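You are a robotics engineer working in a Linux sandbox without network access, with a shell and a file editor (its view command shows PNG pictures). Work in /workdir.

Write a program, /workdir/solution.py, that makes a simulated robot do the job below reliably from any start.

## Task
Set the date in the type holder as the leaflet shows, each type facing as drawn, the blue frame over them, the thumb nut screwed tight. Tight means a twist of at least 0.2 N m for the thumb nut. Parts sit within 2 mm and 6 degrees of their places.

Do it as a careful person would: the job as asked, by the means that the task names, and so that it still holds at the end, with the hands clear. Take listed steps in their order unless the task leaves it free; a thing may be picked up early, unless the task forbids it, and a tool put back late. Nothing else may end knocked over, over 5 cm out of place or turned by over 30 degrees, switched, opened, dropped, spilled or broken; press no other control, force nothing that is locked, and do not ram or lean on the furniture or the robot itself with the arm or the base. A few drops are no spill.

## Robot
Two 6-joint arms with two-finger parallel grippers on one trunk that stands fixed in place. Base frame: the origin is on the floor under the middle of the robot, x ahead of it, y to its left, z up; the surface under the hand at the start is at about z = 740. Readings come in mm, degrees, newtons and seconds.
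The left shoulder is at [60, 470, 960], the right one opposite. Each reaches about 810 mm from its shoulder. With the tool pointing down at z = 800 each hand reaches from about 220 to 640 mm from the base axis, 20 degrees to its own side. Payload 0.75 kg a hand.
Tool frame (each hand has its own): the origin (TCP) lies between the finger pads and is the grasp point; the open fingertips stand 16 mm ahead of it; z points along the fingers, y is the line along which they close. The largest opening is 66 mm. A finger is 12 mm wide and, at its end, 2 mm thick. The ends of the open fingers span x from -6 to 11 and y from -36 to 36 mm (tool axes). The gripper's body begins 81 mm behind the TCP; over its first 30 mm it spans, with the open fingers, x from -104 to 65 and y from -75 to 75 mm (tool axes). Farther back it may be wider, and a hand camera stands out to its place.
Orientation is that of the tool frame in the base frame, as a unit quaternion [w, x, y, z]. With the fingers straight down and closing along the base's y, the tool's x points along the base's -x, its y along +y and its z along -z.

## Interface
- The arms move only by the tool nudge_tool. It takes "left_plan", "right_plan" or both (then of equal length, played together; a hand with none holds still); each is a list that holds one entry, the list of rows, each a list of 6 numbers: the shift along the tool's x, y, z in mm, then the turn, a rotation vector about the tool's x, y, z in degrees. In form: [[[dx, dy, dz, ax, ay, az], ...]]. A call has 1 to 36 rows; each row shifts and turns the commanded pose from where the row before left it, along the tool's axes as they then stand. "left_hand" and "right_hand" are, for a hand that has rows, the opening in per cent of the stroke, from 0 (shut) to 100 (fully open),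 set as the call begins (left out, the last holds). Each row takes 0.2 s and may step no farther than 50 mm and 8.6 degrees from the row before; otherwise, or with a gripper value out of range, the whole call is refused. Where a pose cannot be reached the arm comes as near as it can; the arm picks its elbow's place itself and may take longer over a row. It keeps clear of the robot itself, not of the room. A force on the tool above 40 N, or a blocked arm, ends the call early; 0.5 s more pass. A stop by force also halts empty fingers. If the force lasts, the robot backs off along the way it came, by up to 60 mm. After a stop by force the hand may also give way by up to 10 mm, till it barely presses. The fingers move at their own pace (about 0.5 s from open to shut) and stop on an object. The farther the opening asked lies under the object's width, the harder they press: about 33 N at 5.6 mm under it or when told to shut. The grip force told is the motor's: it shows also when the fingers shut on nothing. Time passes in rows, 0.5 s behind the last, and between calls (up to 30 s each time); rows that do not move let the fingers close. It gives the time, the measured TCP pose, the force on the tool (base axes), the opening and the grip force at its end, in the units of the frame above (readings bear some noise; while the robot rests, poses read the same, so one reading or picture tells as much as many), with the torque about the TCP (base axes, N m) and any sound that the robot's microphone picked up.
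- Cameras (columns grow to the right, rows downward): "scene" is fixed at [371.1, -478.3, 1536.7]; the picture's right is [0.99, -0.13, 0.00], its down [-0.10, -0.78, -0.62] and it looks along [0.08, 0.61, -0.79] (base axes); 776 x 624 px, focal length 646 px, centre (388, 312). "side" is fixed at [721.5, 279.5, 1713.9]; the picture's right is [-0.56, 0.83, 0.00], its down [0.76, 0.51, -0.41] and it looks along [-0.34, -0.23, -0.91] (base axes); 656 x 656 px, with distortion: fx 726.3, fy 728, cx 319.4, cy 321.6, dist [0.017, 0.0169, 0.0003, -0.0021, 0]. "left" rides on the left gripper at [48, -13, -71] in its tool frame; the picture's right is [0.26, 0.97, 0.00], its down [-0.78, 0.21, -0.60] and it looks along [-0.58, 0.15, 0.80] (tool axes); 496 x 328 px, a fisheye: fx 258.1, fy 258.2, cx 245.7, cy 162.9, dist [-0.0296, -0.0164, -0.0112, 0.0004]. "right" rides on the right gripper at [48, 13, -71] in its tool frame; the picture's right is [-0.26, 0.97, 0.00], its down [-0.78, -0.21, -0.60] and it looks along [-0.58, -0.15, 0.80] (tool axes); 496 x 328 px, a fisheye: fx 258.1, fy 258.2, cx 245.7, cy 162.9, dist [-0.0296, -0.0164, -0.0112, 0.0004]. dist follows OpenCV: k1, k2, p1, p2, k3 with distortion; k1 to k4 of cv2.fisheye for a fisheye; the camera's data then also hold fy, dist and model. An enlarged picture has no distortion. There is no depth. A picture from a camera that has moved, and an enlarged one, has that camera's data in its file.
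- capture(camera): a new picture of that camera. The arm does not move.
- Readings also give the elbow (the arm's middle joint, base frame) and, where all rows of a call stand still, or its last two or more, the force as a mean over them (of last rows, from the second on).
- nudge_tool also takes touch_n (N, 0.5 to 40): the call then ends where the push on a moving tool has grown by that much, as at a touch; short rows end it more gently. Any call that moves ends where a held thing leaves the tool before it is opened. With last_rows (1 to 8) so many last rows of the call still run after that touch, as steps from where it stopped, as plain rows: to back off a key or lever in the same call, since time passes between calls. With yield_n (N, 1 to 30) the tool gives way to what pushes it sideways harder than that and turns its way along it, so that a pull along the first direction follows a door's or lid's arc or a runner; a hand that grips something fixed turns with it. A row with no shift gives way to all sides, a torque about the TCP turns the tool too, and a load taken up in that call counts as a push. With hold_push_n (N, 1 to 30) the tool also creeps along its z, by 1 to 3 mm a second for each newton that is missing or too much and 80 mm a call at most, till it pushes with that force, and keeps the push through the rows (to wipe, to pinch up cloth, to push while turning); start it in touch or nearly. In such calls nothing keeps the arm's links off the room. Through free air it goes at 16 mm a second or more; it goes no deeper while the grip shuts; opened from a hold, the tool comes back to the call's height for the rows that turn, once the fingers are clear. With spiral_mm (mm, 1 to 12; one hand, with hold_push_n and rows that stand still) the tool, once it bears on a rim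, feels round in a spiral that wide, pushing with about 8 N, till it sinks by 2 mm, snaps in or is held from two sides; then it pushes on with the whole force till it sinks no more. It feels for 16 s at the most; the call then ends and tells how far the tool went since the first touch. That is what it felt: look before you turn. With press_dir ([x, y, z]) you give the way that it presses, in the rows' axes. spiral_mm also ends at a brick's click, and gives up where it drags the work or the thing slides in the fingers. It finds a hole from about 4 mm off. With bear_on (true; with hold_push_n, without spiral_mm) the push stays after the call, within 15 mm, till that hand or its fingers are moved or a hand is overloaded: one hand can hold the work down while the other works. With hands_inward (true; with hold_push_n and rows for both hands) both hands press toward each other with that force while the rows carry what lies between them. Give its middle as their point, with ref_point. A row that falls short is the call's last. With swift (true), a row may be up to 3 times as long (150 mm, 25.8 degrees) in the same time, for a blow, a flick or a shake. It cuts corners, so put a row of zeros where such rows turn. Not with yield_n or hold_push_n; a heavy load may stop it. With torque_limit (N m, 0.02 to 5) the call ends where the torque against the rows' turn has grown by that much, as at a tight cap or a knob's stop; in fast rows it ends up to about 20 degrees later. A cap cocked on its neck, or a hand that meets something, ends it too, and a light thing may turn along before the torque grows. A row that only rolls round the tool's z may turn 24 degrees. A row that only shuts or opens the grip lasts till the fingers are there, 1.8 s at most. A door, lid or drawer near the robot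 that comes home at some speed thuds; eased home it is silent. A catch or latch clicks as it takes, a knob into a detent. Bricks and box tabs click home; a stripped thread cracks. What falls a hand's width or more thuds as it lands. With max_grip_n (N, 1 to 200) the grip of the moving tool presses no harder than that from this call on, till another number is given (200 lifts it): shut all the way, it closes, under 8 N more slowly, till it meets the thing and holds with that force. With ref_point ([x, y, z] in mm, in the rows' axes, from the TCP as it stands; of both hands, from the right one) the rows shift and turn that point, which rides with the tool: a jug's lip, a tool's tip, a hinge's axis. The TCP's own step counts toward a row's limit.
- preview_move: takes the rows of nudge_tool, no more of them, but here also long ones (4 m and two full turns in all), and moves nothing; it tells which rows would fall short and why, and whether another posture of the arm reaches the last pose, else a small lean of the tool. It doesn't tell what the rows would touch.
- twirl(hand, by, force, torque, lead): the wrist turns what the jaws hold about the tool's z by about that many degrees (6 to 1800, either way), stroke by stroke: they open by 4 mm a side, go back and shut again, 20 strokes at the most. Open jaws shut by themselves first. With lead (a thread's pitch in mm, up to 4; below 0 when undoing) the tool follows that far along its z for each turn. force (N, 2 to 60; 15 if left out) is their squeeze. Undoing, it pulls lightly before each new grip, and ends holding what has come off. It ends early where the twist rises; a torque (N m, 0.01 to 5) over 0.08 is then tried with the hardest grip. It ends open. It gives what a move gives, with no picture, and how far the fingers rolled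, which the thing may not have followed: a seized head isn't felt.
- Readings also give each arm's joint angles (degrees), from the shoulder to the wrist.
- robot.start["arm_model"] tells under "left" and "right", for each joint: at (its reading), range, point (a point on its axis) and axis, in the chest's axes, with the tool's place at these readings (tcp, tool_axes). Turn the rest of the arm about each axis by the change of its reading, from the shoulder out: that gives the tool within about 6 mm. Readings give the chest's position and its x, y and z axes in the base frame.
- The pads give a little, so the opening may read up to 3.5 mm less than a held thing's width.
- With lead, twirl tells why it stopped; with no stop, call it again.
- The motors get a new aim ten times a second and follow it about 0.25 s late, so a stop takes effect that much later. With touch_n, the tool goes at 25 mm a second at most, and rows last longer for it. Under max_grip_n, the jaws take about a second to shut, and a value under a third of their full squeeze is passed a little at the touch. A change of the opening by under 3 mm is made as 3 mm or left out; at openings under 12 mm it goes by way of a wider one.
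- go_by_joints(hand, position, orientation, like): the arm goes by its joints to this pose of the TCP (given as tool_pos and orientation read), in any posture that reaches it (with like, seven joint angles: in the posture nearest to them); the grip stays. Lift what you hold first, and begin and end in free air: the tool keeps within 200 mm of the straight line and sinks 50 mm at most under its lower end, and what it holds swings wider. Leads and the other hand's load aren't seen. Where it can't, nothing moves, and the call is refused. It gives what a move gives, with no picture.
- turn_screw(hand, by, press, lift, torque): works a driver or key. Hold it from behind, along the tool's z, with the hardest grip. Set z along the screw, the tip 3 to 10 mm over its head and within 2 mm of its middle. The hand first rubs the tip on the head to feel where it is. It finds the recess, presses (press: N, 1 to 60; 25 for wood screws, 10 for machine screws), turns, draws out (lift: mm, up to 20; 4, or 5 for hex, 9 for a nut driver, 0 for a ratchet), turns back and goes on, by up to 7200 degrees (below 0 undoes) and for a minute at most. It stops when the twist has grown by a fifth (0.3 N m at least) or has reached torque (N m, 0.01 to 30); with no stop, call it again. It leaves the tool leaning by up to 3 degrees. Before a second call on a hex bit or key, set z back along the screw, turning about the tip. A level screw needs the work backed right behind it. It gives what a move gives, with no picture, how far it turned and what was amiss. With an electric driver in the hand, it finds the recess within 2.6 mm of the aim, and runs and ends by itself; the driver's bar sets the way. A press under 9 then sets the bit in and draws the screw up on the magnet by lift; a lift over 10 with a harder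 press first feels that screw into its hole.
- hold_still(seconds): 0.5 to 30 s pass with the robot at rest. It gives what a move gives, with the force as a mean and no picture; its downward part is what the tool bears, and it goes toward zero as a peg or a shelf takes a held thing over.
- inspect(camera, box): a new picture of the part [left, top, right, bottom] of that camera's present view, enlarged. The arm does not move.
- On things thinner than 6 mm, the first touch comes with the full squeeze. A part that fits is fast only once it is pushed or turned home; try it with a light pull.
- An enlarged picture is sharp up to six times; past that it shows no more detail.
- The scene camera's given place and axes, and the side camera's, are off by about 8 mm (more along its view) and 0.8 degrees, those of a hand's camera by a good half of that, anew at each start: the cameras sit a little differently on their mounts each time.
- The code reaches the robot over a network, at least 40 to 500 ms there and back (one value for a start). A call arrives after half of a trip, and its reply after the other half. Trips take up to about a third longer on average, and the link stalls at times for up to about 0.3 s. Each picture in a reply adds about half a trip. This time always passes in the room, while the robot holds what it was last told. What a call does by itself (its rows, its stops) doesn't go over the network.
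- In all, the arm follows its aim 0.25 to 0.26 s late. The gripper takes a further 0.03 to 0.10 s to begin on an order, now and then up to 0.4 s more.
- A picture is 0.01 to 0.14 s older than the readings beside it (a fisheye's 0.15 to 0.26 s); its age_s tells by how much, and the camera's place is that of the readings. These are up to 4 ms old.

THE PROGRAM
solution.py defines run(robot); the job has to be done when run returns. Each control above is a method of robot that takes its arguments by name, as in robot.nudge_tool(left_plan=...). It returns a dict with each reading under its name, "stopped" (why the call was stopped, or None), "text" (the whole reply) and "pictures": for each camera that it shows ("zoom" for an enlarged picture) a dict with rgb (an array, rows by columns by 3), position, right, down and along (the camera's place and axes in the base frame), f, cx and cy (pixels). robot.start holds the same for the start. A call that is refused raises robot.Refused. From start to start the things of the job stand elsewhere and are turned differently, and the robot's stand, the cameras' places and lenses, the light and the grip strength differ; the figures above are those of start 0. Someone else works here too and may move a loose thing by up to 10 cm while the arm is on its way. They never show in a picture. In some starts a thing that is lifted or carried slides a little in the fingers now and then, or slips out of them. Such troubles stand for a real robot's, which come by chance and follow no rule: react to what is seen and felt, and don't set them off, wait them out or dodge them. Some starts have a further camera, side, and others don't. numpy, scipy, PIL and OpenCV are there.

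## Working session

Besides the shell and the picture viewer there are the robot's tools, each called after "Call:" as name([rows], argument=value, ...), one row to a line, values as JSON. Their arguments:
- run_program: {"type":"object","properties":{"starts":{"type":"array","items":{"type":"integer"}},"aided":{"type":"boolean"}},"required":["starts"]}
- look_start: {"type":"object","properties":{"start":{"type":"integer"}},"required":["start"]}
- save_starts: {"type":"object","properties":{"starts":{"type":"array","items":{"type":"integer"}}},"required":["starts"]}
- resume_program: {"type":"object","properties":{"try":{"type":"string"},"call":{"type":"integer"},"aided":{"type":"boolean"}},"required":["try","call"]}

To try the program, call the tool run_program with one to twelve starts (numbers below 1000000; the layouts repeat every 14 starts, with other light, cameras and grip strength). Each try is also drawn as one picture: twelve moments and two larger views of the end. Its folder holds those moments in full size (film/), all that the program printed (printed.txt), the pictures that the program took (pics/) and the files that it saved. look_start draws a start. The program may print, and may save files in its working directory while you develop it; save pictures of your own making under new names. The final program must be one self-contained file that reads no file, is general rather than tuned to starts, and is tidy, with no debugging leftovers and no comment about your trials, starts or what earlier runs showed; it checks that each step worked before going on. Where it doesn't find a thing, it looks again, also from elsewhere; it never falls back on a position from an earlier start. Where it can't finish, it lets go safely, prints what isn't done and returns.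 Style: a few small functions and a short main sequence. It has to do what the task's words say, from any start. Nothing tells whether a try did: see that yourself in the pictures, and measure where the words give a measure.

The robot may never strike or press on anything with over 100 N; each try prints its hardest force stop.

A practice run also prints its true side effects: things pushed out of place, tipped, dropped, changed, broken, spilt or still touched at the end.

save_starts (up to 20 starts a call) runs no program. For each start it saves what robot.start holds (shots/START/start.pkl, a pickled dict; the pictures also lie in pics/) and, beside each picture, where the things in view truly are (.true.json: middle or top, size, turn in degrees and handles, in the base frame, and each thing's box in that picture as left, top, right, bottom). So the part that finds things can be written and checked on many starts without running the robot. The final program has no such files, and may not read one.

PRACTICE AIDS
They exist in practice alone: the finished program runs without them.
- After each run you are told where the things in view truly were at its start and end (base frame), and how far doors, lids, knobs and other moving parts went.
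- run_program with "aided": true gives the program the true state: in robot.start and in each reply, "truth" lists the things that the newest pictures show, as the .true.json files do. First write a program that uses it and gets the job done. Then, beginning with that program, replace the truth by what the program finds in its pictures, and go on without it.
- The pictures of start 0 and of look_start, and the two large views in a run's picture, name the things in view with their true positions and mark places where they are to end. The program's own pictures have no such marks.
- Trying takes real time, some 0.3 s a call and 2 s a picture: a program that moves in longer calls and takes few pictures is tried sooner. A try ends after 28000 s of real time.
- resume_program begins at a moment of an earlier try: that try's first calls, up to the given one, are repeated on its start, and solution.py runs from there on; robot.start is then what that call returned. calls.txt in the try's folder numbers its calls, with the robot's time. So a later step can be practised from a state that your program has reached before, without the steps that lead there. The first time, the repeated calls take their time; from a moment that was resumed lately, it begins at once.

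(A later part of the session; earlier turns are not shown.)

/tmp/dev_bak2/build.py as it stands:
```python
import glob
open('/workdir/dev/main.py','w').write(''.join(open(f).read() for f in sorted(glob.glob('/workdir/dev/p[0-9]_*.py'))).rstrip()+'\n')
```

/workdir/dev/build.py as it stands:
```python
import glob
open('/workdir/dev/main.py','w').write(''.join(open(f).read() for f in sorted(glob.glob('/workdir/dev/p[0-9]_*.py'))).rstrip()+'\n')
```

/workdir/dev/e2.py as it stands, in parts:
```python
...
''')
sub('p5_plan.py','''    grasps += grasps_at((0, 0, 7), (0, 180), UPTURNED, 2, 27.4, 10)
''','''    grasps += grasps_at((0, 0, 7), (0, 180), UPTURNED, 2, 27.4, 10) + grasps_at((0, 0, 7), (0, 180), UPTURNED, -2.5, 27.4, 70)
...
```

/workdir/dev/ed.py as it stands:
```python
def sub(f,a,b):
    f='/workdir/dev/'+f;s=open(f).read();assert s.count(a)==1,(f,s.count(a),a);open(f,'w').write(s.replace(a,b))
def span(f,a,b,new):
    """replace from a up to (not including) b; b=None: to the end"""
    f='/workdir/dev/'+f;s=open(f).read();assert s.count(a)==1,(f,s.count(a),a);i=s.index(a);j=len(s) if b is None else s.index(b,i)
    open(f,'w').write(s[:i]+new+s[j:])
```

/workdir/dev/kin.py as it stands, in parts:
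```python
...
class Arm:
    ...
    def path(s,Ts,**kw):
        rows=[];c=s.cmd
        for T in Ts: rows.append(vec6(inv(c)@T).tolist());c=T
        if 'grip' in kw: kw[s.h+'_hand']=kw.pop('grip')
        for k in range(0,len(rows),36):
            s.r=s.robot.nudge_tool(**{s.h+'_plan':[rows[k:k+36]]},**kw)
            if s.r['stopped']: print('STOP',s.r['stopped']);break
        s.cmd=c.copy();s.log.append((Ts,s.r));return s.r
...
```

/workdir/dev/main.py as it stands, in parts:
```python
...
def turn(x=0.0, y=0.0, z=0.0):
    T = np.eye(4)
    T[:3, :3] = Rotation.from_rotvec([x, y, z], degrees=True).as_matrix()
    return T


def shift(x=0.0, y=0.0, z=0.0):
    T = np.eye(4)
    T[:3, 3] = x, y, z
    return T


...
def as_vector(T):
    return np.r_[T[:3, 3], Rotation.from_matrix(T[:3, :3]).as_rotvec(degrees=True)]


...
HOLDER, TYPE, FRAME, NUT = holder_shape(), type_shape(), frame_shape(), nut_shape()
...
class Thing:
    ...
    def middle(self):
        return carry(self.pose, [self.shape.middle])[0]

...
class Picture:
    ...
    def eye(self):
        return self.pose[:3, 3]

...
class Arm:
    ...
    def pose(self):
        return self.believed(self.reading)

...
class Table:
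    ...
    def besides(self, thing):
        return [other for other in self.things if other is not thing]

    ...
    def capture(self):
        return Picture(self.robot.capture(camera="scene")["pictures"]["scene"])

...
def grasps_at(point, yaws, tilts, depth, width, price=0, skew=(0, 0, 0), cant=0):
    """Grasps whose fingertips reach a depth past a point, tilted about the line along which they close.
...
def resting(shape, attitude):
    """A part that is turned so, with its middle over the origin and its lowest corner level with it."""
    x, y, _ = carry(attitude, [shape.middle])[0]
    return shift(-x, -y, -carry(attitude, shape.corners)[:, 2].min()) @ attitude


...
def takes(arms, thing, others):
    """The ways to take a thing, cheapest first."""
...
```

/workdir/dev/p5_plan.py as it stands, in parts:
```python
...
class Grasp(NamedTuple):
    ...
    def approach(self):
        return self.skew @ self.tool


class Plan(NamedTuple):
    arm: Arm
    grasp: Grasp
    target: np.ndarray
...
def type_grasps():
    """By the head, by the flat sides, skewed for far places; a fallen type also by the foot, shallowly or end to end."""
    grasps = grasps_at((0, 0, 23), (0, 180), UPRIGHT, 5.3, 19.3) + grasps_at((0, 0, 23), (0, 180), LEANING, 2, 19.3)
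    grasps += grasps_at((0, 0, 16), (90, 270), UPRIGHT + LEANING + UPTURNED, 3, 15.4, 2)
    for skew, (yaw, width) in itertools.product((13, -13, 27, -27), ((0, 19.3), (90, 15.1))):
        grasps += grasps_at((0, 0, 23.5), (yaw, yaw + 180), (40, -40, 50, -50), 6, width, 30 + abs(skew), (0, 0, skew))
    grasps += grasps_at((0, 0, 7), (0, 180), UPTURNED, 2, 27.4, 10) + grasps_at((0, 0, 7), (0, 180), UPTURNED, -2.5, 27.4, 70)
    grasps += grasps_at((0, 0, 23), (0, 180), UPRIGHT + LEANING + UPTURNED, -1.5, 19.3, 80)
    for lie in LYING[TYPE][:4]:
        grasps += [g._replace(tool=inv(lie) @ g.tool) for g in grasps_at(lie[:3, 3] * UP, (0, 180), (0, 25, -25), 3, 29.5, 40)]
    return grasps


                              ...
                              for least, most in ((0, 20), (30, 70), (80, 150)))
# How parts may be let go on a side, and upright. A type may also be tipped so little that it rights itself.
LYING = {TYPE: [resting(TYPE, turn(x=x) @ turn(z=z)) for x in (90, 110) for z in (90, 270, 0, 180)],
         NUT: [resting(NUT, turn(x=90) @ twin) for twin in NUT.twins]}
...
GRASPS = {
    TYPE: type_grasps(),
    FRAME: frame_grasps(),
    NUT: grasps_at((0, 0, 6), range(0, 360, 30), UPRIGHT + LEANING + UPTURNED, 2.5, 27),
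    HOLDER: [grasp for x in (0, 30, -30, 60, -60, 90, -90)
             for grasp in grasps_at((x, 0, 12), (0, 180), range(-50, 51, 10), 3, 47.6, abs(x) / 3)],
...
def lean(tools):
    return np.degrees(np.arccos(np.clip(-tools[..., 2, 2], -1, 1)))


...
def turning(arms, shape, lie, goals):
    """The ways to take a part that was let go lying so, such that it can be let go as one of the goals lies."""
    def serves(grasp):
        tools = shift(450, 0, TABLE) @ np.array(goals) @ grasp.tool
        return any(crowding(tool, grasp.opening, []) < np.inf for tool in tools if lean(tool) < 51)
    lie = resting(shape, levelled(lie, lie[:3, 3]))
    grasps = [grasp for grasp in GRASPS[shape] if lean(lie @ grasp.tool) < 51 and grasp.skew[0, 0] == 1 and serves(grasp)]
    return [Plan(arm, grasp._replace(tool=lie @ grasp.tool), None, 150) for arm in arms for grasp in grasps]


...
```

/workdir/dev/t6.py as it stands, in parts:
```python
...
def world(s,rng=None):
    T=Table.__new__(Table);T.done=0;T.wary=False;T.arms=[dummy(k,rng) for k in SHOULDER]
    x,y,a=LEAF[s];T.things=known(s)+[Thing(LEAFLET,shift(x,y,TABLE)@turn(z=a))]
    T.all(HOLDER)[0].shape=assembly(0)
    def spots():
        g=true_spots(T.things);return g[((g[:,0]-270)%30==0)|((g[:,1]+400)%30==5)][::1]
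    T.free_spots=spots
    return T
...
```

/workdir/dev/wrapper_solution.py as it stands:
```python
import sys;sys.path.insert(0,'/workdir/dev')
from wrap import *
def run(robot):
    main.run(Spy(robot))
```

View /workdir/v/a.png

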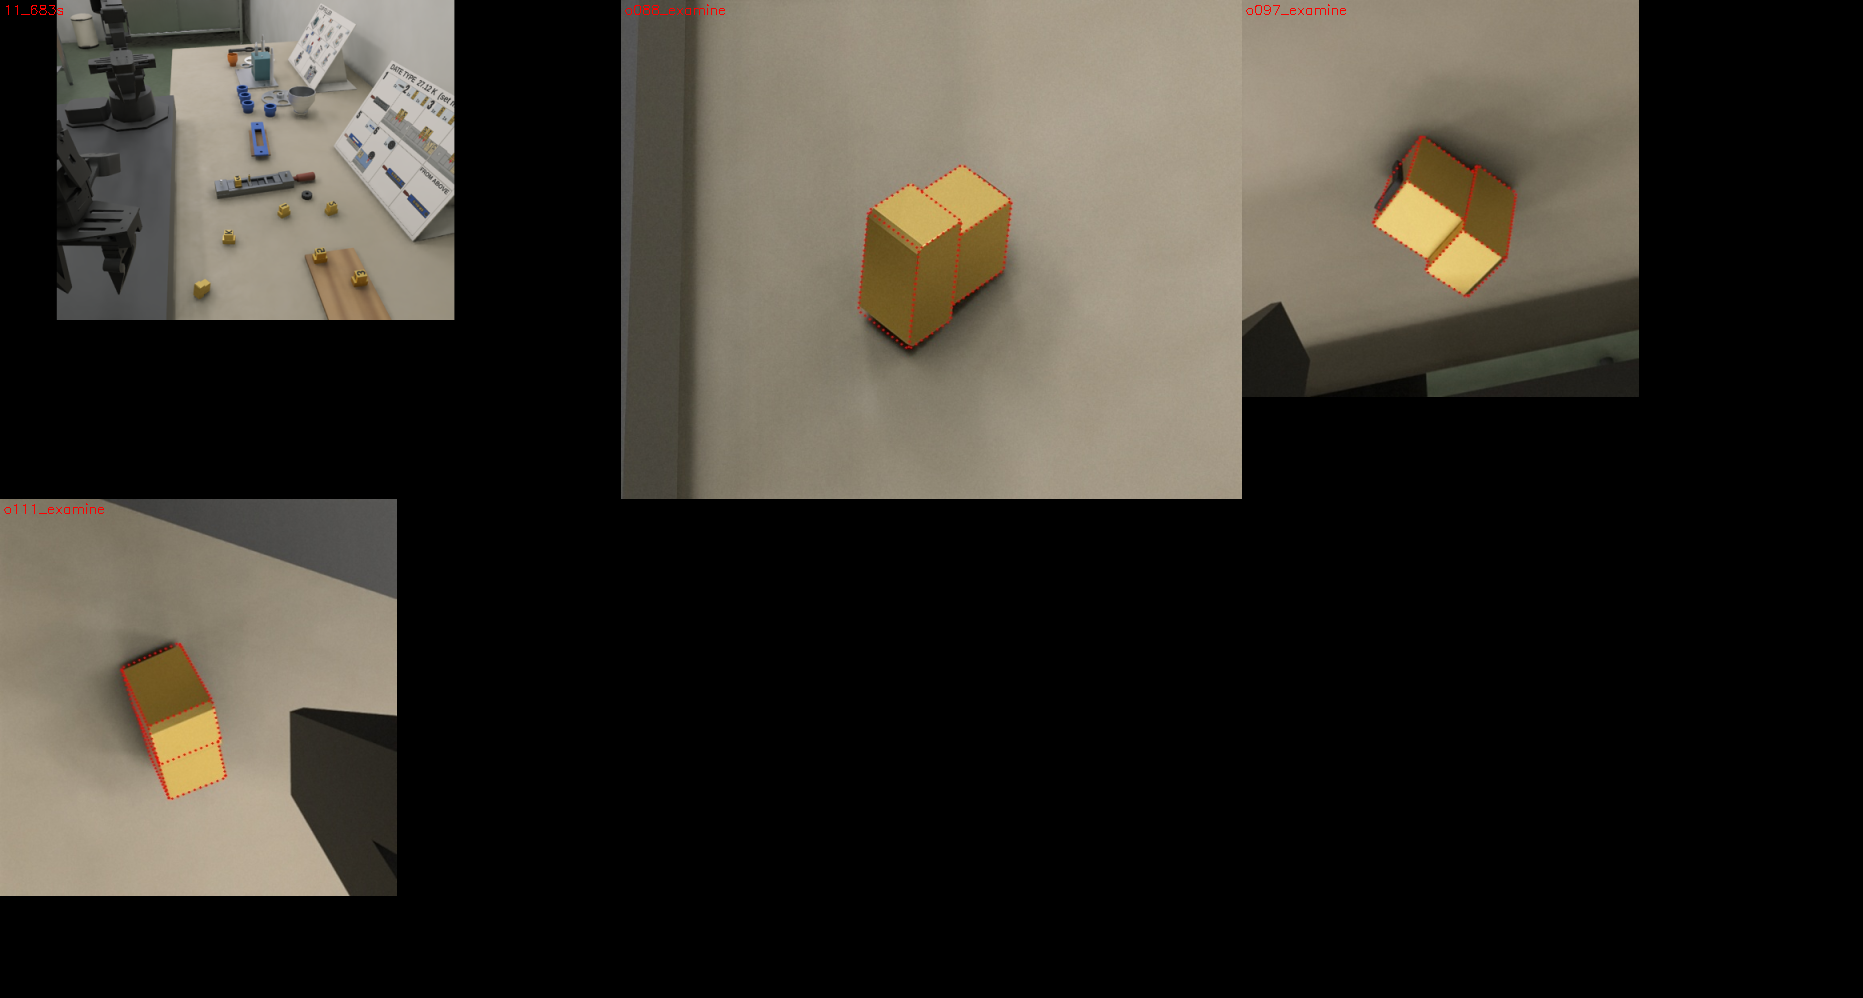

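```bash
cd /workdir; awk '/^\[94\] MOVE/,/^\[160\]/' runs/057_start160/log.txt | cut -c1-190 | grep -v "examine.*\(LEAFLET\|BOARD\|FRAME\|NUT\)"; sed -n 105,120p runs/057_start160/calls.txt
```

```text
[94] MOVE 1 set_down TYPE 7 [ 338.3 -133.7  754.5] right 26.46 0.00 19.30 [370.   0. 740.   0.   0.   0.]
[97] sight 33 right TYPE 0.95 gap 42.20 in tool [  8.6   4.2 100.8] moved [ 3.3  6.6  2.   3.5  1.3 -2.2]
[99] sight 34 right TYPE 0.88 gap 42.20 in tool [ 0.6  3.4 59.1] moved [ 2.2 -2.8  1.3 -0.1 -1.2 -0.2]
[103] sight 35 right TYPE 0.96 gap 34.20 in tool [-0.6  0.7 36.8] moved [ 0.  -1.9  0.4 -0.4 -0.1 -0. ]
[107] grip 19.20 19.30 [ 1.1  0.3  0.4 -0.2  0.3 -0.2]
[109] DROP TYPE [370.2 -25.7 795. ]
[111] FAILED dropped on purpose
[119] examine 37 shape 0.98 None [ 385.8  151.2  737.7    1.9   -0.6 -177.8]
[122] examine 40 TYPE 1.27 3 [ 539.4 -193.5  746.8    0.1   -1.1  -89.5]
[123] examine 41 TYPE 1.28 7 [ 267.1 -110.3  733.2    0.1   -1.3  -69.7]
[124] examine 42 TYPE 1.23 5 [ 480.1 -124.8  746.3    0.3   -0.9  -89.6]
[125] examine 43 TYPE 1.26 K [299.  -35.2 734.7  -0.1  -0.7 -86.1]
[126] examine 44 TYPE 1.29 1 [440.7  36.1 735.7  -0.   -1.  -65.6]
[127] examine 45 TYPE 1.29 2 [557.6  23.  737.3  -1.   -0.2 106.4]
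[132] sight 48 right shape 0.94 gap 65.90 in tool [-38.1  -3.6 178.1]
[132] BEARING right 0.94 63.31 40.00 163.17 [12.5  4.4  7.9] [-4.9  1.2 -3.9]
[136] LOOK right [ 288.8 -115.9  864.5 -180.     0.     0. ]
[138] examine 49 TYPE 1.29 7 [ 268.1 -102.2  747.4   -1.7   -0.5  -71.2]
[139] examine 50 TYPE 1.25 K [302.  -25.8 743.5  -1.7  -0.4 -88.1]
[141] MOVE 1 set_down TYPE 7 [ 265.3 -100.8  754.5] right 64.08 30.00 15.40 [ 350.   40.  740.   -0.   -0. -160.]
[144] sight 51 right TYPE 0.91 gap 38.00 in tool [-17.4   3.2  87.8] moved [ 5.7  4.1  4.5  0.   0.  -0.7]
[146] sight 52 right TYPE 0.94 gap 38.00 in tool [-9.  -1.2 55.3] moved [ 1.1 -1.  -3.1 -0.5 -0.5 -0.3]
[150] sight 53 right TYPE 0.95 gap 30.00 in tool [-6.2 -0.4 27.2] moved [ 1.3 -0.3  1.9  0.5  0.5 -0.2]
[155] grip 15.40 15.40 [-0.3 -0.4  0.2  0.1 -0.1 -0.1]
[157] DROP TYPE [295.5 -38.6 792.3]
[159] FAILED dropped on purpose
[167] examine 55 shape 0.99 None [ 385.7  150.4  738.2    1.7   -0.7 -177.7]
[170] examine 58 TYPE 1.27 3 [ 539.4 -193.5  746.7    0.1   -1.1  -89.5]
[171] examine 59 TYPE 1.25 7 [ 229.3 -141.1  731.7   -0.5   -1.3  -18.2]
[172] examine 60 TYPE 1.24 5 [ 480.1 -124.7  746.1    0.2   -0.9  -89.5]
[173] examine 61 TYPE 1.26 K [299.  -35.1 734.7  -0.   -0.7 -86.1]
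[174] examine 62 TYPE 1.28 1 [440.7  36.  735.8  -0.   -1.  -65.6]
[175] examine 63 TYPE 1.28 2 [557.6  23.  737.3  -1.   -0.1 106.4]
[180] sight 66 right shape 0.92 gap 65.90 in tool [-39.8  11.6 122.2]
[180] BEARING right 0.92 47.03 20.00 112.18 [  5.2 -10.2  -0.9] [-2.   0.6 -3.7]
[184] LOOK right [ 251.4 -147.4  864.5 -180.     0.     0. ]
[186] examine 67 TYPE 1.23 7 [ 222.  -141.2  739.1    1.4    1.   -19. ]
[187] FAILED there is no way to reach the part and its seat
[189] examine 69 shape 0.98 None [ 385.8  150.8  737.9    1.8   -0.7 -177.8]
[192] examine 72 TYPE 1.27 3 [ 539.4 -193.5  746.7    0.1   -1.1  -89.6]
[193] examine 73 TYPE 1.25 7 [ 229.3 -140.8  731.4   -0.5   -1.4  -18.3]
[194] examine 74 TYPE 1.24 5 [ 480.1 -124.8  746.2    0.3   -0.9  -89.6]
[195] examine 75 TYPE 1.26 K [299.  -35.1 734.7  -0.   -0.7 -86.1]
[196] examine 76 TYPE 1.29 1 [440.7  36.1 735.8  -0.   -1.  -65.6]
[197] examine 77 TYPE 1.28 2 [557.6  23.1 737.2  -1.   -0.2 106.4]
[201] LOOK right [ 251.4 -147.4  864.5 -180.     0.     0. ]
[203] examine 80 TYPE 1.22 7 [ 221.8 -141.3  738.2    1.4    1.3  -18.9]
[205] MOVE 1 set_down TYPE 7 [ 222.8 -141.8  754.5] right 193.13 50.00 19.30 [350.  40. 740.   0.   0. -60.]
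[208] sight 81 right TYPE 0.99 gap 42.00 in tool [ 35.4 -11.6  89.7] moved [11.2  5.2 -2.2  4.2 -1.2 -3.9]
[210] sight 82 right TYPE 0.89 gap 42.00 in tool [19.1  2.6 57.3] moved [-0.  -4.  -1.4 -0.8 -0.4 -0.2]
[214] sight 83 right TYPE 0.81 gap 33.80 in tool [17.2  1.8 34.4] moved [-0.5 -2.4  0.9 -0.5 -0.6  0.3]
[217] grip 19.20 19.30 [ 0.8  0.5  0.4  0.1 -0.1 -0.1]
[219] DROP TYPE [299.7 -50.8 794.2]
[221] FAILED dropped on purpose
[229] examine 85 shape 0.98 None [ 385.7  150.9  737.9    1.8   -0.6 -177.8]
[232] examine 88 TYPE 0.82 None [ 221.7 -165.5  751.8   49.5  111.9   86.8]
[233] examine 89 TYPE 1.28 3 [ 539.4 -193.5  746.7    0.1   -1.1  -89.6]
[234] examine 90 TYPE 1.23 5 [ 480.1 -124.8  746.2    0.3   -0.9  -89.6]
[235] examine 91 TYPE 1.27 K [ 298.1  -29.9  734.6    0.3   -0.8 -101.2]
[236] examine 92 TYPE 1.28 1 [440.7  36.1 735.7  -0.   -1.  -65.6]
[237] examine 93 TYPE 1.27 2 [557.7  23.1 737.2  -1.1  -0.2 106.4]
[242] sight 96 right shape 0.93 gap 65.50 in tool [-63.2   5.1 173.9]
[242] BEARING right 0.93 63.27 40.00 163.17 [12.2  5.3  7.1] [-5.2  1.1 -3.8]
[246] LOOK right [ 290.8 -160.1  849.1 -177.3    0.    31.3]
[248] examine 97 TYPE 0.88 None [ 226.9 -149.5  762.6   51.8  110.3   85.3]
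[249] examine 98 TYPE 1.25 K [ 308.2  -17.5  744.9   -0.     0.4 -103.8]
[250] FAILED there is no way to reach the part and its seat
[252] examine 100 shape 0.98 None [ 385.8  151.   737.8    1.8   -0.6 -177.7]
[255] examine 103 TYPE 0.83 None [ 221.8 -166.   752.3   49.5  112.    86.8]
[256] examine 104 TYPE 1.27 3 [ 539.4 -193.5  746.7    0.1   -1.1  -89.5]
[257] examine 105 TYPE 1.24 5 [ 480.1 -124.7  746.1    0.2   -0.9  -89.5]
[258] examine 106 TYPE 1.27 K [ 298.1  -29.9  734.6    0.2   -0.8 -101.2]
[259] examine 107 TYPE 1.28 1 [440.7  36.3 735.6   0.   -1.  -65.6]
[260] examine 108 TYPE 1.28 2 [557.6  23.1 737.2  -1.1  -0.1 106.4]
[264] LOOK right [ 215.4 -202.8  904.5  -46.6  173.9    0. ]
[266] examine 111 TYPE 0.82 None [ 224.5 -154.5  759.9   50.7  110.1   86. ]
[267] FAILED there is no way to reach the part and its seat
[269] examine 113 shape 0.98 None [ 385.8  151.   737.8    1.8   -0.6 -177.8]
[272] examine 116 TYPE 0.84 None [ 221.7 -165.8  752.    49.5  111.9   86.9]
[273] examine 117 TYPE 1.27 3 [ 539.4 -193.5  746.7    0.    -1.1  -89.5]
[274] examine 118 TYPE 1.24 5 [ 480.1 -124.7  746.1    0.2   -0.9  -89.5]
[275] examine 119 TYPE 1.27 K [ 298.1  -29.8  734.6    0.3   -0.8 -101.2]
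[276] examine 120 TYPE 1.28 1 [440.7  36.2 735.7  -0.   -1.  -65.6]
[277] examine 121 TYPE 1.27 2 [557.6  23.1 737.2  -1.1  -0.2 106.4]
[281] LOOK right [ 215.4 -202.8  904.5  -46.6  173.9    0. ]
[283] examine 124 TYPE 0.81 None [ 225.1 -153.4  757.7   49.8  109.4   86.5]
[284] FAILED there is no way to reach the part and its seat
[286] examine 126 shape 0.98 None [ 385.7  150.6  738.     1.7   -0.7 -177.7]
[289] examine 129 TYPE 0.83 None [ 222.  -169.1  756.3   48.6  113.    86. ]
[290] examine 130 TYPE 1.28 3 [ 539.4 -193.5  746.7    0.1   -1.1  -89.5]
[291] examine 131 TYPE 1.24 5 [ 480.1 -124.7  746.1    0.2   -0.9  -89.5]
[292] examine 132 TYPE 1.28 K [ 298.1  -29.8  734.6    0.2   -0.8 -101.2]
[293] examine 133 TYPE 1.29 1 [440.7  36.1 735.8  -0.   -1.  -65.6]
[294] examine 134 TYPE 1.28 2 [557.5  22.9 737.4  -1.   -0.1 106.4]
[298] LOOK right [ 215.4 -202.6  903.9  -46.6  173.9    0. ]
[300] examine 137 TYPE 0.80 None [ 225.3 -153.9  762.2   52.4  113.4   82.7]
[301] FAILED there is no way to reach the part and its seat
[303] examine 139 shape 0.98 None [ 385.8  151.   737.8    1.8   -0.6 -177.8]
[306] examine 142 TYPE 0.83 None [ 221.8 -165.8  752.1   49.5  112.    86.8]
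[307] examine 143 TYPE 1.27 3 [ 539.4 -193.5  746.8    0.1   -1.1  -89.6]
[308] examine 144 TYPE 1.23 5 [ 480.1 -124.8  746.2    0.3   -0.9  -89.6]
[309] examine 145 TYPE 1.27 K [ 298.1  -29.9  734.6    0.2   -0.8 -101.2]
[310] examine 146 TYPE 1.28 1 [440.7  36.2 735.6  -0.   -1.  -65.6]
[311] examine 147 TYPE 1.29 2 [557.7  23.1 737.2  -1.1  -0.1 106.4]
[315] LOOK right [ 215.4 -202.8  904.5  -46.6  173.9    0. ]
[317] examine 150 TYPE 0.82 None [ 224.9 -154.6  760.2   50.5  110.1   86. ]
[318] FAILED there is no way to reach the part and its seat
[320] examine 152 shape 0.98 None [ 386.2  152.5  736.6    2.2   -0.5 -178.1]
[323] examine 155 TYPE 0.85 None [ 221.8 -165.9  752.3   49.5  112.    86.8]
[324] examine 156 TYPE 1.28 3 [ 539.4 -193.5  746.8    0.1   -1.1  -89.5]
[325] examine 157 TYPE 1.24 5 [ 480.1 -124.8  746.2    0.3   -0.9  -89.5]
[326] examine 158 TYPE 1.27 K [ 298.1  -29.8  734.6    0.3   -0.8 -101.2]
[327] examine 159 TYPE 1.29 1 [440.7  36.1 735.8  -0.   -1.  -65.6]
[328] examine 160 TYPE 1.28 2 [557.6  23.1 737.2  -1.   -0.2 106.4]
[332] LOOK right [ 215.4 -202.8  904.5  -46.6  173.9    0. ]
[334] examine 163 TYPE 0.81 None [ 224.8 -154.4  760.7   50.6  110.2   85.9]
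[335] FAILED there is no way to reach the part and its seat
[337] examine 165 shape 0.98 None [ 385.7  150.6  738.     1.8   -0.7 -177.7]
[340] examine 168 TYPE 0.85 None [ 221.7 -165.8  752.1   49.5  112.    86.8]
[341] examine 169 TYPE 1.28 3 [ 539.3 -193.6  746.9    0.1   -1.1  -89.6]
[342] examine 170 TYPE 1.23 5 [ 480.2 -124.7  746.1    0.3   -0.9  -89.6]
[343] examine 171 TYPE 1.27 K [ 298.1  -29.8  734.5    0.2   -0.8 -101.2]
[344] examine 172 TYPE 1.28 1 [440.7  36.  735.8  -0.   -1.  -65.6]
[345] examine 173 TYPE 1.28 2 [557.6  23.  737.3  -1.   -0.1 106.5]
[349] LOOK right [ 215.4 -202.8  904.5  -46.6  173.9    0. ]
[351] examine 176 TYPE 0.84 None [ 225.7 -153.1  760.2   52.4  114.4   81.7]
[352] FAILED there is no way to reach the part and its seat
[354] examine 178 shape 0.98 None [ 385.7  150.9  737.8    1.8   -0.6 -177.8]
[357] examine 181 TYPE 0.82 None [ 221.7 -165.8  752.    49.5  111.9   86.9]
[358] examine 182 TYPE 1.27 3 [ 539.4 -193.5  746.8    0.1   -1.1  -89.5]
[359] examine 183 TYPE 1.23 5 [ 480.1 -124.7  746.1    0.2   -0.9  -89.5]
[360] examine 184 TYPE 1.27 K [ 298.1  -29.9  734.7    0.3   -0.8 -101.2]
[361] examine 185 TYPE 1.29 1 [440.7  36.1 735.7  -0.   -1.  -65.6]
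[362] examine 186 TYPE 1.28 2 [557.5  22.9 737.4  -1.   -0.2 106.4]
[366] LOOK right [ 215.4 -202.8  904.5  -46.6  173.9    0. ]
[368] examine 189 TYPE 0.85 None [ 225.4 -153.7  759.2   52.1  114.4   81.7]
[369] FAILED there is no way to reach the part and its seat
[371] examine 191 shape 0.98 None [ 385.8  151.   737.8    1.9   -0.7 -177.8]
[374] examine 194 TYPE 0.85 None [ 221.7 -165.8  752.1   49.5  111.9   86.9]
[375] examine 195 TYPE 1.28 3 [ 539.4 -193.5  746.8    0.1   -1.1  -89.5]
[376] examine 196 TYPE 1.23 5 [ 480.2 -124.7  746.1    0.3   -0.9  -89.6]
[377] examine 197 TYPE 1.26 K [ 298.1  -29.8  734.6    0.3   -0.8 -101.2]
[378] examine 198 TYPE 1.29 1 [440.7  36.2 735.6  -0.   -1.  -65.6]
[379] examine 199 TYPE 1.28 2 [557.6  23.  737.3  -1.1  -0.2 106.4]
[383] LOOK right [ 215.4 -202.8  904.5  -46.6  173.9    0. ]
[385] examine 202 TYPE 0.80 None [ 225.3 -154.5  757.7   49.8  109.5   86.1]
[386] FAILED there is no way to reach the part and its seat
[388] examine 204 shape 0.98 None [ 385.8  151.1  737.7    1.9   -0.6 -177.8]
[391] examine 207 TYPE 0.83 None [ 221.7 -165.8  752.1   49.5  111.9   86.9]
[392] examine 208 TYPE 1.28 3 [ 539.4 -193.6  746.8    0.1   -1.1  -89.5]
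[393] examine 209 TYPE 1.23 5 [ 480.1 -124.8  746.1    0.2   -0.9  -89.5]
[394] examine 210 TYPE 1.28 K [ 298.1  -29.7  734.4    0.2   -0.8 -101.2]
[395] examine 211 TYPE 1.28 1 [440.7  36.1 735.8  -0.   -1.  -65.6]
[396] examine 212 TYPE 1.28 2 [557.6  23.  737.3  -1.1  -0.2 106.4]
[400] LOOK right [ 215.4 -202.8  904.5  -46.6  173.9    0. ]
[402] examine 215 TYPE 0.81 None [ 224.8 -154.6  760.5   50.6  110.    86. ]
[403] FAILED there is no way to reach the part and its seat
[405] examine 217 shape 0.98 None [ 385.8  151.1  737.7    1.8   -0.6 -177.8]
[408] examine 220 TYPE 0.85 None [ 221.8 -165.8  752.    49.5  112.    86.9]
[409] examine 221 TYPE 1.27 3 [ 539.4 -193.5  746.7    0.1   -1.1  -89.6]
[410] examine 222 TYPE 1.23 5 [ 480.1 -124.7  746.1    0.3   -0.9  -89.6]
[411] examine 223 TYPE 1.26 K [ 298.1  -29.8  734.5    0.2   -0.8 -101.2]
[412] examine 224 TYPE 1.28 1 [440.7  36.  735.8  -0.   -1.  -65.6]
[413] examine 225 TYPE 1.28 2 [557.7  23.1 737.2  -1.   -0.1 106.4]
[417] LOOK right [ 215.4 -202.8  904.5  -46.6  173.9    0. ]
[419] examine 228 TYPE 0.83 None [ 224.8 -154.8  760.6   50.6  110.3   85.7]
[420] FAILED there is no way to reach the part and its seat
[422] examine 230 shape 0.98 None [ 385.8  150.6  738.1    1.8   -0.7 -177.7]
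[425] examine 233 TYPE 0.83 None [ 221.8 -165.7  752.1   49.5  112.1   86.7]
[426] examine 234 TYPE 1.27 3 [ 539.4 -193.5  746.8    0.1   -1.1  -89.6]
[427] examine 235 TYPE 1.23 5 [ 480.2 -124.7  746.1    0.3   -0.9  -89.5]
[428] examine 236 TYPE 1.27 K [ 298.1  -29.9  734.6    0.3   -0.8 -101.2]
[429] examine 237 TYPE 1.28 1 [440.7  36.  735.8  -0.   -1.  -65.5]
[430] examine 238 TYPE 1.28 2 [557.6  22.9 737.4  -1.   -0.2 106.4]
[434] LOOK right [ 215.4 -202.8  904.5  -46.6  173.9    0. ]
[436] examine 241 TYPE 0.81 None [ 225.8 -153.8  758.6   50.1  109.    86.7]
[437] FAILED there is no way to reach the part and its seat
105 184.1 s nudge_tool
106 185.0 s nudge_tool
107 186.8 s nudge_tool
108 188.8 s nudge_tool
109 192.2 s nudge_tool
110 193.8 s nudge_tool
111 195.7 s nudge_tool
112 196.5 s go_by_joints
113 197.3 s nudge_tool
114 198.2 s nudge_tool
115 200.0 s nudge_tool
116 201.8 s nudge_tool
117 206.6 s nudge_tool
118 206.8 s capture
119 207.6 s inspect
120 209.9 s inspect
```

```bash
cd /workdir; cat > solution.py <<'E'
import sys;sys.path.insert(0,'/workdir/dev')
from wrap import *
def run(robot):
    def show(tag):
        r=robot.capture(camera='scene')
        t=r['truth'];t=t['things'] if isinstance(t,dict) else t
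        print(tag,r['right_tool_pos'],r['right_finger_gap'],[(x['centre'],x['yaw']) for x in t if 'seven' in x['name']])
    show('start')
    robot.nudge_tool(right_plan=[[[0]*6]],right_hand=47);show('open1')
    robot.nudge_tool(right_plan=[[[0]*6]*4]);show('open')
    robot.nudge_tool(right_plan=[[[0]*6]*5],right_hand=0);show('shut')
E
```

```text
(no output)
```

Call:
resume_program(try="057_start160", call=109, aided=true)

```text
start 160: the program crashed; ended at 192 s after 1 calls; force stops 0; side effects: date type is still touched; picture: runs/058_start160/film.png
truly, at the start (base frame, mm): type holder middle [418.0, 153.0, 761.0], turned -178.0 degrees; figure one type middle [438.0, 33.0, 755.0], turned -66.0 degrees; letter kay type middle [297.0, -36.0, 755.0], turned -87.0 degrees; figure two type middle [616.0, -165.0, 755.0], turned -132.0 degrees; figure seven type middle [336.0, -131.0, 755.0], turned -86.0 degrees; figure two type middle [553.0, 19.0, 755.0], turned 106.0 degrees; blue clamp frame middle [440.0, 383.0, 758.0], turned -96.0 degrees; thumb nut middle [512.0, 88.0, 746.0], turned 104.0 degrees; frame rest middle [440.0, 383.0, 748.0], turned -96.0 degrees; figure five type middle [476.0, -126.0, 763.0], turned -90.0 degrees; blue dosing cup middle [515.0, 570.0, 758.0], turned -90.0 degrees; type board middle [505.0, -195.0, 744.0], turned -90.0 degrees; figure three type middle [534.0, -195.0, 763.0], turned -90.0 degrees; blue dosing cup middle [440.0, 615.0, 758.0], turned -90.0 degrees; steel hopper middle [625.0, 550.0, 786.0], turned -90.0 degrees
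truly, at the end (base frame, mm): type holder middle [418.0, 153.0, 761.0], turned -178.0 degrees; figure one type middle [438.0, 33.0, 755.0], turned -66.0 degrees; letter kay type middle [297.0, -36.0, 755.0], turned -87.0 degrees; figure two type middle [340.0, 150.0, 767.0], turned -178.0 degrees; figure seven type middle [362.0, -26.0, 807.0], turned -21.0 degrees; figure two type middle [553.0, 19.0, 755.0], turned 106.0 degrees; blue clamp frame middle [440.0, 383.0, 758.0], turned -96.0 degrees; thumb nut middle [512.0, 88.0, 746.0], turned 104.0 degrees; figure five type middle [476.0, -126.0, 763.0], turned -90.0 degrees; type board middle [505.0, -195.0, 744.0], turned -90.0 degrees; figure three type middle [534.0, -195.0, 763.0], turned -90.0 degrees; frame rest middle [440.0, 383.0, 748.0], turned -96.0 degrees; date type leaflet middle [777.0, 108.0, 873.0], turned -86.0 degrees
Traceback (most recent call last):
  File "solution.py", line 8, in run
    show('start')
    ~~~~^^^^^^^^^
  File "solution.py", line 7, in show
    print(tag,r['right_tool_pos'],r['right_finger_gap'],[(x['centre'],x['yaw']) for x in t if 'seven' in x['name']])
              ~^^^^^^^^^^^^^^^^^^
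KeyError: 'right_tool_pos'
```

```bash
cd /workdir; cat > solution.py <<'E'
import sys;sys.path.insert(0,'/workdir/dev')
from wrap import *
def run(robot):
    def show(tag):
        r=robot.capture(camera='scene')
        t=r['truth'];t=t['things'] if isinstance(t,dict) else t
        print(tag,[(x['centre'],x['yaw']) for x in t if 'seven' in x['name']])
    show('start')
    robot.nudge_tool(right_plan=[[[0]*6]],right_hand=47);show('open1')
    robot.nudge_tool(right_plan=[[[0]*6]*4]);show('open')
    robot.nudge_tool(right_plan=[[[0]*6]*5],right_hand=0);show('shut')
    robot.hold_still(seconds=5);show('later')
E
```

```text
(no output)
```

Call:
resume_program(try="057_start160", call=109, aided=true)

```text
start 160: the program ran to its end; ended at 203 s after 9 calls; force stops 0; side effects: none; picture: runs/059_start160/film.png
truly, at the start (base frame, mm): type holder middle [418.0, 153.0, 761.0], turned -178.0 degrees; figure one type middle [438.0, 33.0, 755.0], turned -66.0 degrees; letter kay type middle [297.0, -36.0, 755.0], turned -87.0 degrees; figure two type middle [616.0, -165.0, 755.0], turned -132.0 degrees; figure seven type middle [336.0, -131.0, 755.0], turned -86.0 degrees; figure two type middle [553.0, 19.0, 755.0], turned 106.0 degrees; blue clamp frame middle [440.0, 383.0, 758.0], turned -96.0 degrees; thumb nut middle [512.0, 88.0, 746.0], turned 104.0 degrees; frame rest middle [440.0, 383.0, 748.0], turned -96.0 degrees; figure five type middle [476.0, -126.0, 763.0], turned -90.0 degrees; blue dosing cup middle [515.0, 570.0, 758.0], turned -90.0 degrees; type board middle [505.0, -195.0, 744.0], turned -90.0 degrees; figure three type middle [534.0, -195.0, 763.0], turned -90.0 degrees; blue dosing cup middle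 [440.0, 615.0, 758.0], turned -90.0 degrees; steel hopper middle [625.0, 550.0, 786.0], turned -90.0 degrees
truly, at the end (base frame, mm): type holder middle [418.0, 153.0, 761.0], turned -178.0 degrees; figure one type middle [438.0, 33.0, 755.0], turned -66.0 degrees; letter kay type middle [297.0, -36.0, 755.0], turned -87.0 degrees; figure two type middle [340.0, 150.0, 767.0], turned -178.0 degrees; figure seven type middle [264.0, -113.0, 755.0], turned -69.0 degrees; figure two type middle [553.0, 19.0, 755.0], turned 106.0 degrees; blue clamp frame middle [440.0, 383.0, 758.0], turned -96.0 degrees; thumb nut middle [512.0, 88.0, 746.0], turned 104.0 degrees; figure five type middle [476.0, -126.0, 763.0], turned -90.0 degrees; type board middle [505.0, -195.0, 744.0], turned -90.0 degrees; figure three type middle [534.0, -195.0, 763.0], turned -90.0 degrees; frame rest middle [440.0, 383.0, 748.0], turned -96.0 degrees; date type leaflet middle [777.0, 108.0, 873.0], turned -86.0 degrees
start [([362.0, -26.0, 807.0], -21.0)]
open1 [([283.0, -105.0, 759.0], -69.0)]
open [([264.0, -113.0, 755.0], -69.0)]
shut [([264.0, -113.0, 755.0], -69.0)]
later [([264.0, -113.0, 755.0], -69.0)]
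```

```bash
cd /workdir/dev; cat t6.py | head -40; cat > t11.py <<'E'
from t6 import *
import sys,time
T=world(6);STAND.pose=np.eye(4)
base=list(GRASPS[TYPE]);print(len(base))
def extra():
    g=[]
    for s in (14,-14,27,-27):
        g+=grasps_at((0,0,16),(90,270),[t*k for t in (50,70,90,110,130) for k in (1,-1)],3,15.4,60+abs(s),(0,0,s))
    for s in (18,-18,35,-35):
        g+=grasps_at((0,0,16),(90,270),[t*k for t in (45,60,120,135) for k in (1,-1)],3,15.4,60+abs(s),(0,s,0))
        g+=grasps_at((0,0,22),(0,180),[t*k for t in (45,60,120,135) for k in (1,-1)],2,19.3,60+abs(s),(s,0,0))
    return g
lies={'up':np.eye(4),'narrow':turn(x=104),'flat':turn(y=90)}
for name,G in (('base',base),('more',base+extra())):
    GRASPS[TYPE]=G
    for xy in ((215,-150),(230,-150),(245,-150),(260,-150),(230,0),(260,0),(600,0),(630,0),(660,0),(660,-200),(690,-200),(720,-200)):
        out=[]
        for k,l in lies.items():
            n=0
            for yaw in range(0,360,20):
                p=Thing(TYPE,shift(*xy,TABLE)@resting(TYPE,turn(z=yaw)@l));n+=bool(takes(T.arms,p,[]))
            out.append(f'{k} {n}/18')
        print(name,xy,out,flush=True)
E
time ./py t11.py
```

```text
from s0 import *
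import sys,collections
LEAF=[(784,116,-76),(719,-41,-88),(790,10,-94.5),(755,-130,-94),(775,48,-82),(807,155,-108),(777,108,-86),(797,-29,-102),(782,60,-98),(746,25,-85),(744,49,-72),(858,-25,-77),(810,0,-97.5),(774,58,-94)]
def dummy(side,rng=None):
    a=Arm.__new__(Arm);a.side=side;a.twist=np.eye(4);a.offset=np.zeros(3);a.setbacks=collections.Counter()
    if rng is not None: a.twist=turn(*rng.normal(0,2.3,3));a.offset=rng.normal(0,4,3)
    return a
def world(s,rng=None):
    T=Table.__new__(Table);T.done=0;T.wary=False;T.arms=[dummy(k,rng) for k in SHOULDER]
    x,y,a=LEAF[s];T.things=known(s)+[Thing(LEAFLET,shift(x,y,TABLE)@turn(z=a))]
    T.all(HOLDER)[0].shape=assembly(0)
    def spots():
        g=true_spots(T.things);return g[((g[:,0]-270)%30==0)|((g[:,1]+400)%30==5)][::1]
    T.free_spots=spots
    return T
def play(T,upto=7):
    out=[];L=T.all(LEAFLET)
    for _ in range(25):
        if T.done==upto: break
        try: move,t,plan=next_move(T)
        except Failed: out.append(f'NOWAY{T.done}');break
        target=T.holder.pose@plan.target if move in(fit,tighten) else plan.target
        tools=np.array([(t.pose if move is not tighten else target)@plan.grasp.tool,target@plan.grasp.tool])
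        lf=clearance(hand_shape(40),tools,L,0).min()
        out.append(f"{t.glyph or fmt(t.shape)[:2]}{dict(fit='',set_down='~' if target[2,2]>.9 else '_',drag='DRAG',tighten='T')[move.__name__]}{plan.arm.side[0].upper()}{plan.price:.0f}/{lean(tools[0]):.0f}/{lean(tools[1]):.0f}"+(f'!{lf:.0f}' if lf<30 else ''))
        if move is drag: out[-1]+=str(as_vector(inv(t.pose)@plan.target)[[0,1,5]].round())
        if move in(drag,set_down): t.pose=plan.target
        else:
            h=T.holder;T.tick_off(t);T.things.append(Thing(assembly(T.done),h.pose))
    else: out.append('ENDLESS')
    return out
if __name__=='__main__':
  seed=int(os.environ.get('SEED',0))
  for s in (map(int,sys.argv[1:]) if sys.argv[1:] else range(14)):
    T=world(s,np.random.default_rng(seed*100+s) if seed else None);t0=time.time()
    v=[viewpoint(a,carry(T.holder.pose,[(0,0,20)])[0],T.holder.pose[:3,0],T.things) for a in T.arms]
    out=[f'V{p.price:.0f}/{lean(p.target):.0f}' if p else 'NOVIEW' for p in v]+play(T)
    print(s,f'{time.time()-t0:.0f}s',' '.join(out),flush=True)
306
base (215, -150) ['up 2/18', 'narrow 0/18', 'flat 6/18']
base (230, -150) ['up 18/18', 'narrow 10/18', 'flat 14/18']
base (245, -150) ['up 18/18', 'narrow 14/18', 'flat 14/18']
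base (260, -150) ['up 18/18', 'narrow 18/18', 'flat 18/18']
base (230, 0) ['up 18/18', 'narrow 10/18', 'flat 14/18']
base (260, 0) ['up 18/18', 'narrow 18/18', 'flat 18/18']
base (600, 0) ['up 18/18', 'narrow 10/18', 'flat 12/18']
base (630, 0) ['up 16/18', 'narrow 4/18', 'flat 4/18']
base (660, 0) ['up 0/18', 'narrow 0/18', 'flat 0/18']
base (660, -200) ['up 18/18', 'narrow 16/18', 'flat 18/18']
base (690, -200) ['up 18/18', 'narrow 12/18', 'flat 10/18']
base (720, -200) ['up 18/18', 'narrow 5/18', 'flat 6/18']
more (215, -150) ['up 2/18', 'narrow 0/18', 'flat 8/18']
more (230, -150) ['up 18/18', 'narrow 14/18', 'flat 18/18']
more (245, -150) ['up 18/18', 'narrow 18/18', 'flat 18/18']
more (260, -150) ['up 18/18', 'narrow 18/18', 'flat 18/18']
more (230, 0) ['up 18/18', 'narrow 14/18', 'flat 18/18']
more (260, 0) ['up 18/18', 'narrow 18/18', 'flat 18/18']
more (600, 0) ['up 18/18', 'narrow 12/18', 'flat 18/18']
more (630, 0) ['up 16/18', 'narrow 4/18', 'flat 8/18']
more (660, 0) ['up 0/18', 'narrow 0/18', 'flat 0/18']
more (660, -200) ['up 18/18', 'narrow 18/18', 'flat 18/18']
more (690, -200) ['up 18/18', 'narrow 18/18', 'flat 15/18']
more (720, -200) ['up 18/18', 'narrow 7/18', 'flat 13/18']
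real	2m19.648s
user	2m19.190s
sys	0m0.083s
```

```bash
cd /workdir/dev; cat > e5.py <<'E'
from ed import *
sub('p5_plan.py','''    for lie in LYING[TYPE][:4]:
''','''    for skew in (16, -16, 32, -32):
        grasps += grasps_at((0, 0, 16), (90, 270), SLANTED, 3, 15.4, 60 + abs(skew), (0, skew, 0))
        grasps += grasps_at((0, 0, 22), (0, 180), SLANTED, 2, 19.3, 60 + abs(skew), (skew, 0, 0))
    for lie in LYING[TYPE][:4]:
''')
sub('p5_plan.py','''# How parts may be let go on a side''','''SLANTED = [s * tilt for tilt in (40, 55, 125, 140) for s in (1, -1)]
# How parts may be let go on a side''')
sub('p5_plan.py','''    grasps = [grasp for grasp in GRASPS[shape] if lean(lie @ grasp.tool) < 51 and grasp.skew[0, 0] == 1 and serves(grasp)]
''','''    grasps = [grasp for grasp in GRASPS[shape] if lean(lie @ grasp.tool) < 51 and grasp.square and serves(grasp)]
''')
sub('p5_plan.py','''        return self.skew @ self.tool
''','''        return self.skew @ self.tool

    @property
    def square(self):
        return np.allclose(self.skew, np.eye(4))
''')
sub('p5_plan.py','''    """By the head, by the flat sides, skewed for far places; a fallen type also by the foot, shallowly or end to end."""''','''    """By the head or the flat sides, askew in awkward places; a fallen type also by the foot, shallowly or end to end."""''')
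E
./py e5.py; python3 build.py; sed -i "s/for name,G in (('base',base),('more',base+extra())):/for name,G in (('base',base),):/" t11.py; (./py t11.py > /tmp/t11.txt &) ; ./py t6.py; cat /tmp/t11.txt
```

```text
0 28s V27/0 V33/20 2R38/10/10 7L19/0/0 1~R32/10/10!29 1L15/0/0 2~R60/30/30 2L19/0/0 K~R4/0/0 KL1/0/0 FRL20/0/0 NU~L104/30/30 NUL23/0/0!19
1 29s V22/0 V45/40 2L19/0/0!12 7~R25/0/0 7L19/0/0 1~R26/0/0 1L15/0/0 2~R29/0/0 2L19/0/0 K~R68/50/50 KL1/0/0 FRL20/0/0 NU~L53/10/10 NUL16/0/0
2 19s V24/0 V34/20 2~R34/20/20 2L1/0/0 7~R37/0/0 7L20/0/0 1~L94/50/50 1L15/0/0 2~R34/0/0 2L20/0/0 KR34/20/20 FRL20/0/0 NUL18/0/0
3 30s V23/0 V54/40 2~R9/0/0 2L1/0/0 7~R33/10/10 7L19/0/0 1~R40/10/10!25 1L15/0/0 2~R30/0/0 2L19/0/0 K~R17/0/0 KL5/0/0!26 FRL20/0/0 NU~R67/20/20 NUL16/0/0
4 21s V26/0 V26/0 2R1/0/0 7~L50/40/40 7L19/0/0 1R21/0/0!24 2R27/0/0!24 KR8/0/0!24 FRL26/0/0!24 NU~L81/30/30 NUR12/0/0
5 18s V23/0 V35/40 2L1/0/0 7L44/10/10 1~L62/30/30 1L15/0/0 2~R47/30/30 2L19/0/0 K~R7/0/0 KL1/0/0 FRL20/0/0 shDRAGL4/0/0[-30. -14.   0.] NUL12/0/0
6 18s V24/0 V63/40 2~R26/20/20!27 2L1/0/0 7~R24/0/0 7L19/0/0 1L19/0/0 2~L46/40/40 2L19/0/0 KL20/0/0!12 FRL20/0/0 NUL77/0/0!19
7 15s V34/20 V27/0 2R1/0/0 7~L55/40/40 7R21/0/0 1~R47/40/40 1R15/0/0 2R19/0/0 K~R36/40/40 KR1/0/0 FRL73/20/20 NUL17/0/0
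8 29s V25/0 V40/20 2~R31/20/20 2L1/0/0 7~R51/30/30!30 7L19/0/0 1L48/20/20 2~R33/0/0!29 2L22/0/0 K~R41/40/40 KL1/0/0 FRL20/0/0 NU~L69/20/20 NUL17/0/0
9 26s V27/0 V42/40 2R22/0/0 7~R66/40/40!29 7R29/0/0 1R26/0/0 2~R46/20/20 2L22/0/0 KR19/0/0 FRL20/0/0 NU~L83/20/20 NUR24/0/0
10 18s V23/0 V64/40 2L1/0/0 7~R28/0/0 7L19/0/0 1~R21/0/0 1L15/0/0 2L43/10/10!18 K~R18/10/10 KL1/0/0 FRL20/0/0 NUL22/0/0!20
11 22s V36/20 V53/40 shDRAGL53/30/30[-170.   69.   12.] 2~R13/0/0 2L1/0/0 7~R26/0/0 7L19/0/0 1~R50/40/40 1L15/0/0 2~R161/50/50 2L19/0/0 K~R5/0/0 KL1/0/0 FRL23/0/0 NUL19/0/0
12 15s V27/0 V33/20 2~R23/20/20 2R1/0/0 7R21/0/0 1R28/10/10 2~L78/40/40 2L19/0/0 KR62/20/20 FRL60/20/20 NUL23/0/0!19
13 23s V45/40 V27/0 2R17/10/10 7~R58/30/30!26 7R31/10/10 1R15/0/0 2R19/0/0 KR26/0/0!11 shDRAGR21/0/0[-80.  85.  36.] FRL51/2/3 NUL17/0/0
434
base (215, -150) ['up 2/18', 'narrow 2/18', 'flat 8/18']
base (230, -150) ['up 18/18', 'narrow 14/18', 'flat 18/18']
base (245, -150) ['up 18/18', 'narrow 18/18', 'flat 18/18']
base (260, -150) ['up 18/18', 'narrow 18/18', 'flat 18/18']
base (230, 0) ['up 18/18', 'narrow 14/18', 'flat 18/18']
base (260, 0) ['up 18/18', 'narrow 18/18', 'flat 18/18']
base (600, 0) ['up 18/18', 'narrow 18/18', 'flat 18/18']
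base (630, 0) ['up 18/18', 'narrow 4/18', 'flat 11/18']
base (660, 0) ['up 0/18', 'narrow 0/18', 'flat 0/18']
base (660, -200) ['up 18/18', 'narrow 18/18', 'flat 18/18']
base (690, -200) ['up 18/18', 'narrow 16/18', 'flat 14/18']
base (720, -200) ['up 18/18', 'narrow 12/18', 'flat 13/18']
```

```bash
cd /workdir/dev; cat > t12.py <<'E'
from t6 import *
for seed in range(6):
    T=world(11,np.random.default_rng(seed) if seed else None)
    p=max([t for t in T.things if t.glyph=='2'],key=lambda t:t.middle[0])
    w=takes(T.arms,p,[t for t in T.besides(p) if t is not T.holder and t.shape is not TYPE])
    print(p.middle,[(x.arm.side,round(x.price),x.grasp.width,as_vector(x.grasp.skew)[3:].round(),round(lean(p.pose@x.grasp.approach))) for x in w[:4]])
E
./py t12.py; cd ..; cp dev/wrapper_solution.py solution.py
```

```text
[ 762.  -324.   754.5] [('right', 87, 15.1, array([  0.,   0., -27.]), 50), ('right', 91, 19.3, array([ 0.,  0., 27.]), 50), ('right', 147, 19.3, array([-32.,   0.,   0.]), 49), ('right', 315, 15.1, array([  0.,   0., -27.]), 40)]
[ 762.  -324.   754.5] [('right', 85, 15.1, array([  0.,   0., -27.]), 50), ('right', 89, 19.3, array([ 0.,  0., 27.]), 50), ('right', 149, 19.3, array([-32.,   0.,   0.]), 49), ('right', 198, 15.1, array([  0.,   0., -27.]), 40)]
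[ 762.  -324.   754.5] [('right', 85, 15.1, array([  0.,   0., -27.]), 50), ('right', 89, 19.3, array([ 0.,  0., 27.]), 50), ('right', 149, 19.3, array([-32.,   0.,   0.]), 49), ('right', 230, 15.1, array([  0.,   0., -27.]), 40)]
[ 762.  -324.   754.5] [('right', 75, 19.3, array([ 0.,  0., 13.]), 50), ('right', 77, 15.1, array([  0.,   0., -27.]), 50), ('right', 81, 19.3, array([ 0.,  0., 27.]), 40), ('right', 82, 19.3, array([ 0.,  0., 27.]), 40)]
[ 762.  -324.   754.5] [('right', 90, 19.3, array([ 0.,  0., 27.]), 50), ('right', 95, 15.1, array([  0.,   0., -27.]), 50), ('right', 154, 19.3, array([-32.,   0.,   0.]), 49), ('right', 241, 19.3, array([ 0.,  0., 27.]), 40)]
[ 762.  -324.   754.5] [('right', 81, 15.1, array([  0.,   0., -27.]), 50), ('right', 83, 19.3, array([ 0.,  0., 27.]), 50), ('right', 143, 15.1, array([  0.,   0., -27.]), 40), ('right', 144, 19.3, array([-32.,   0.,   0.]), 49)]
```

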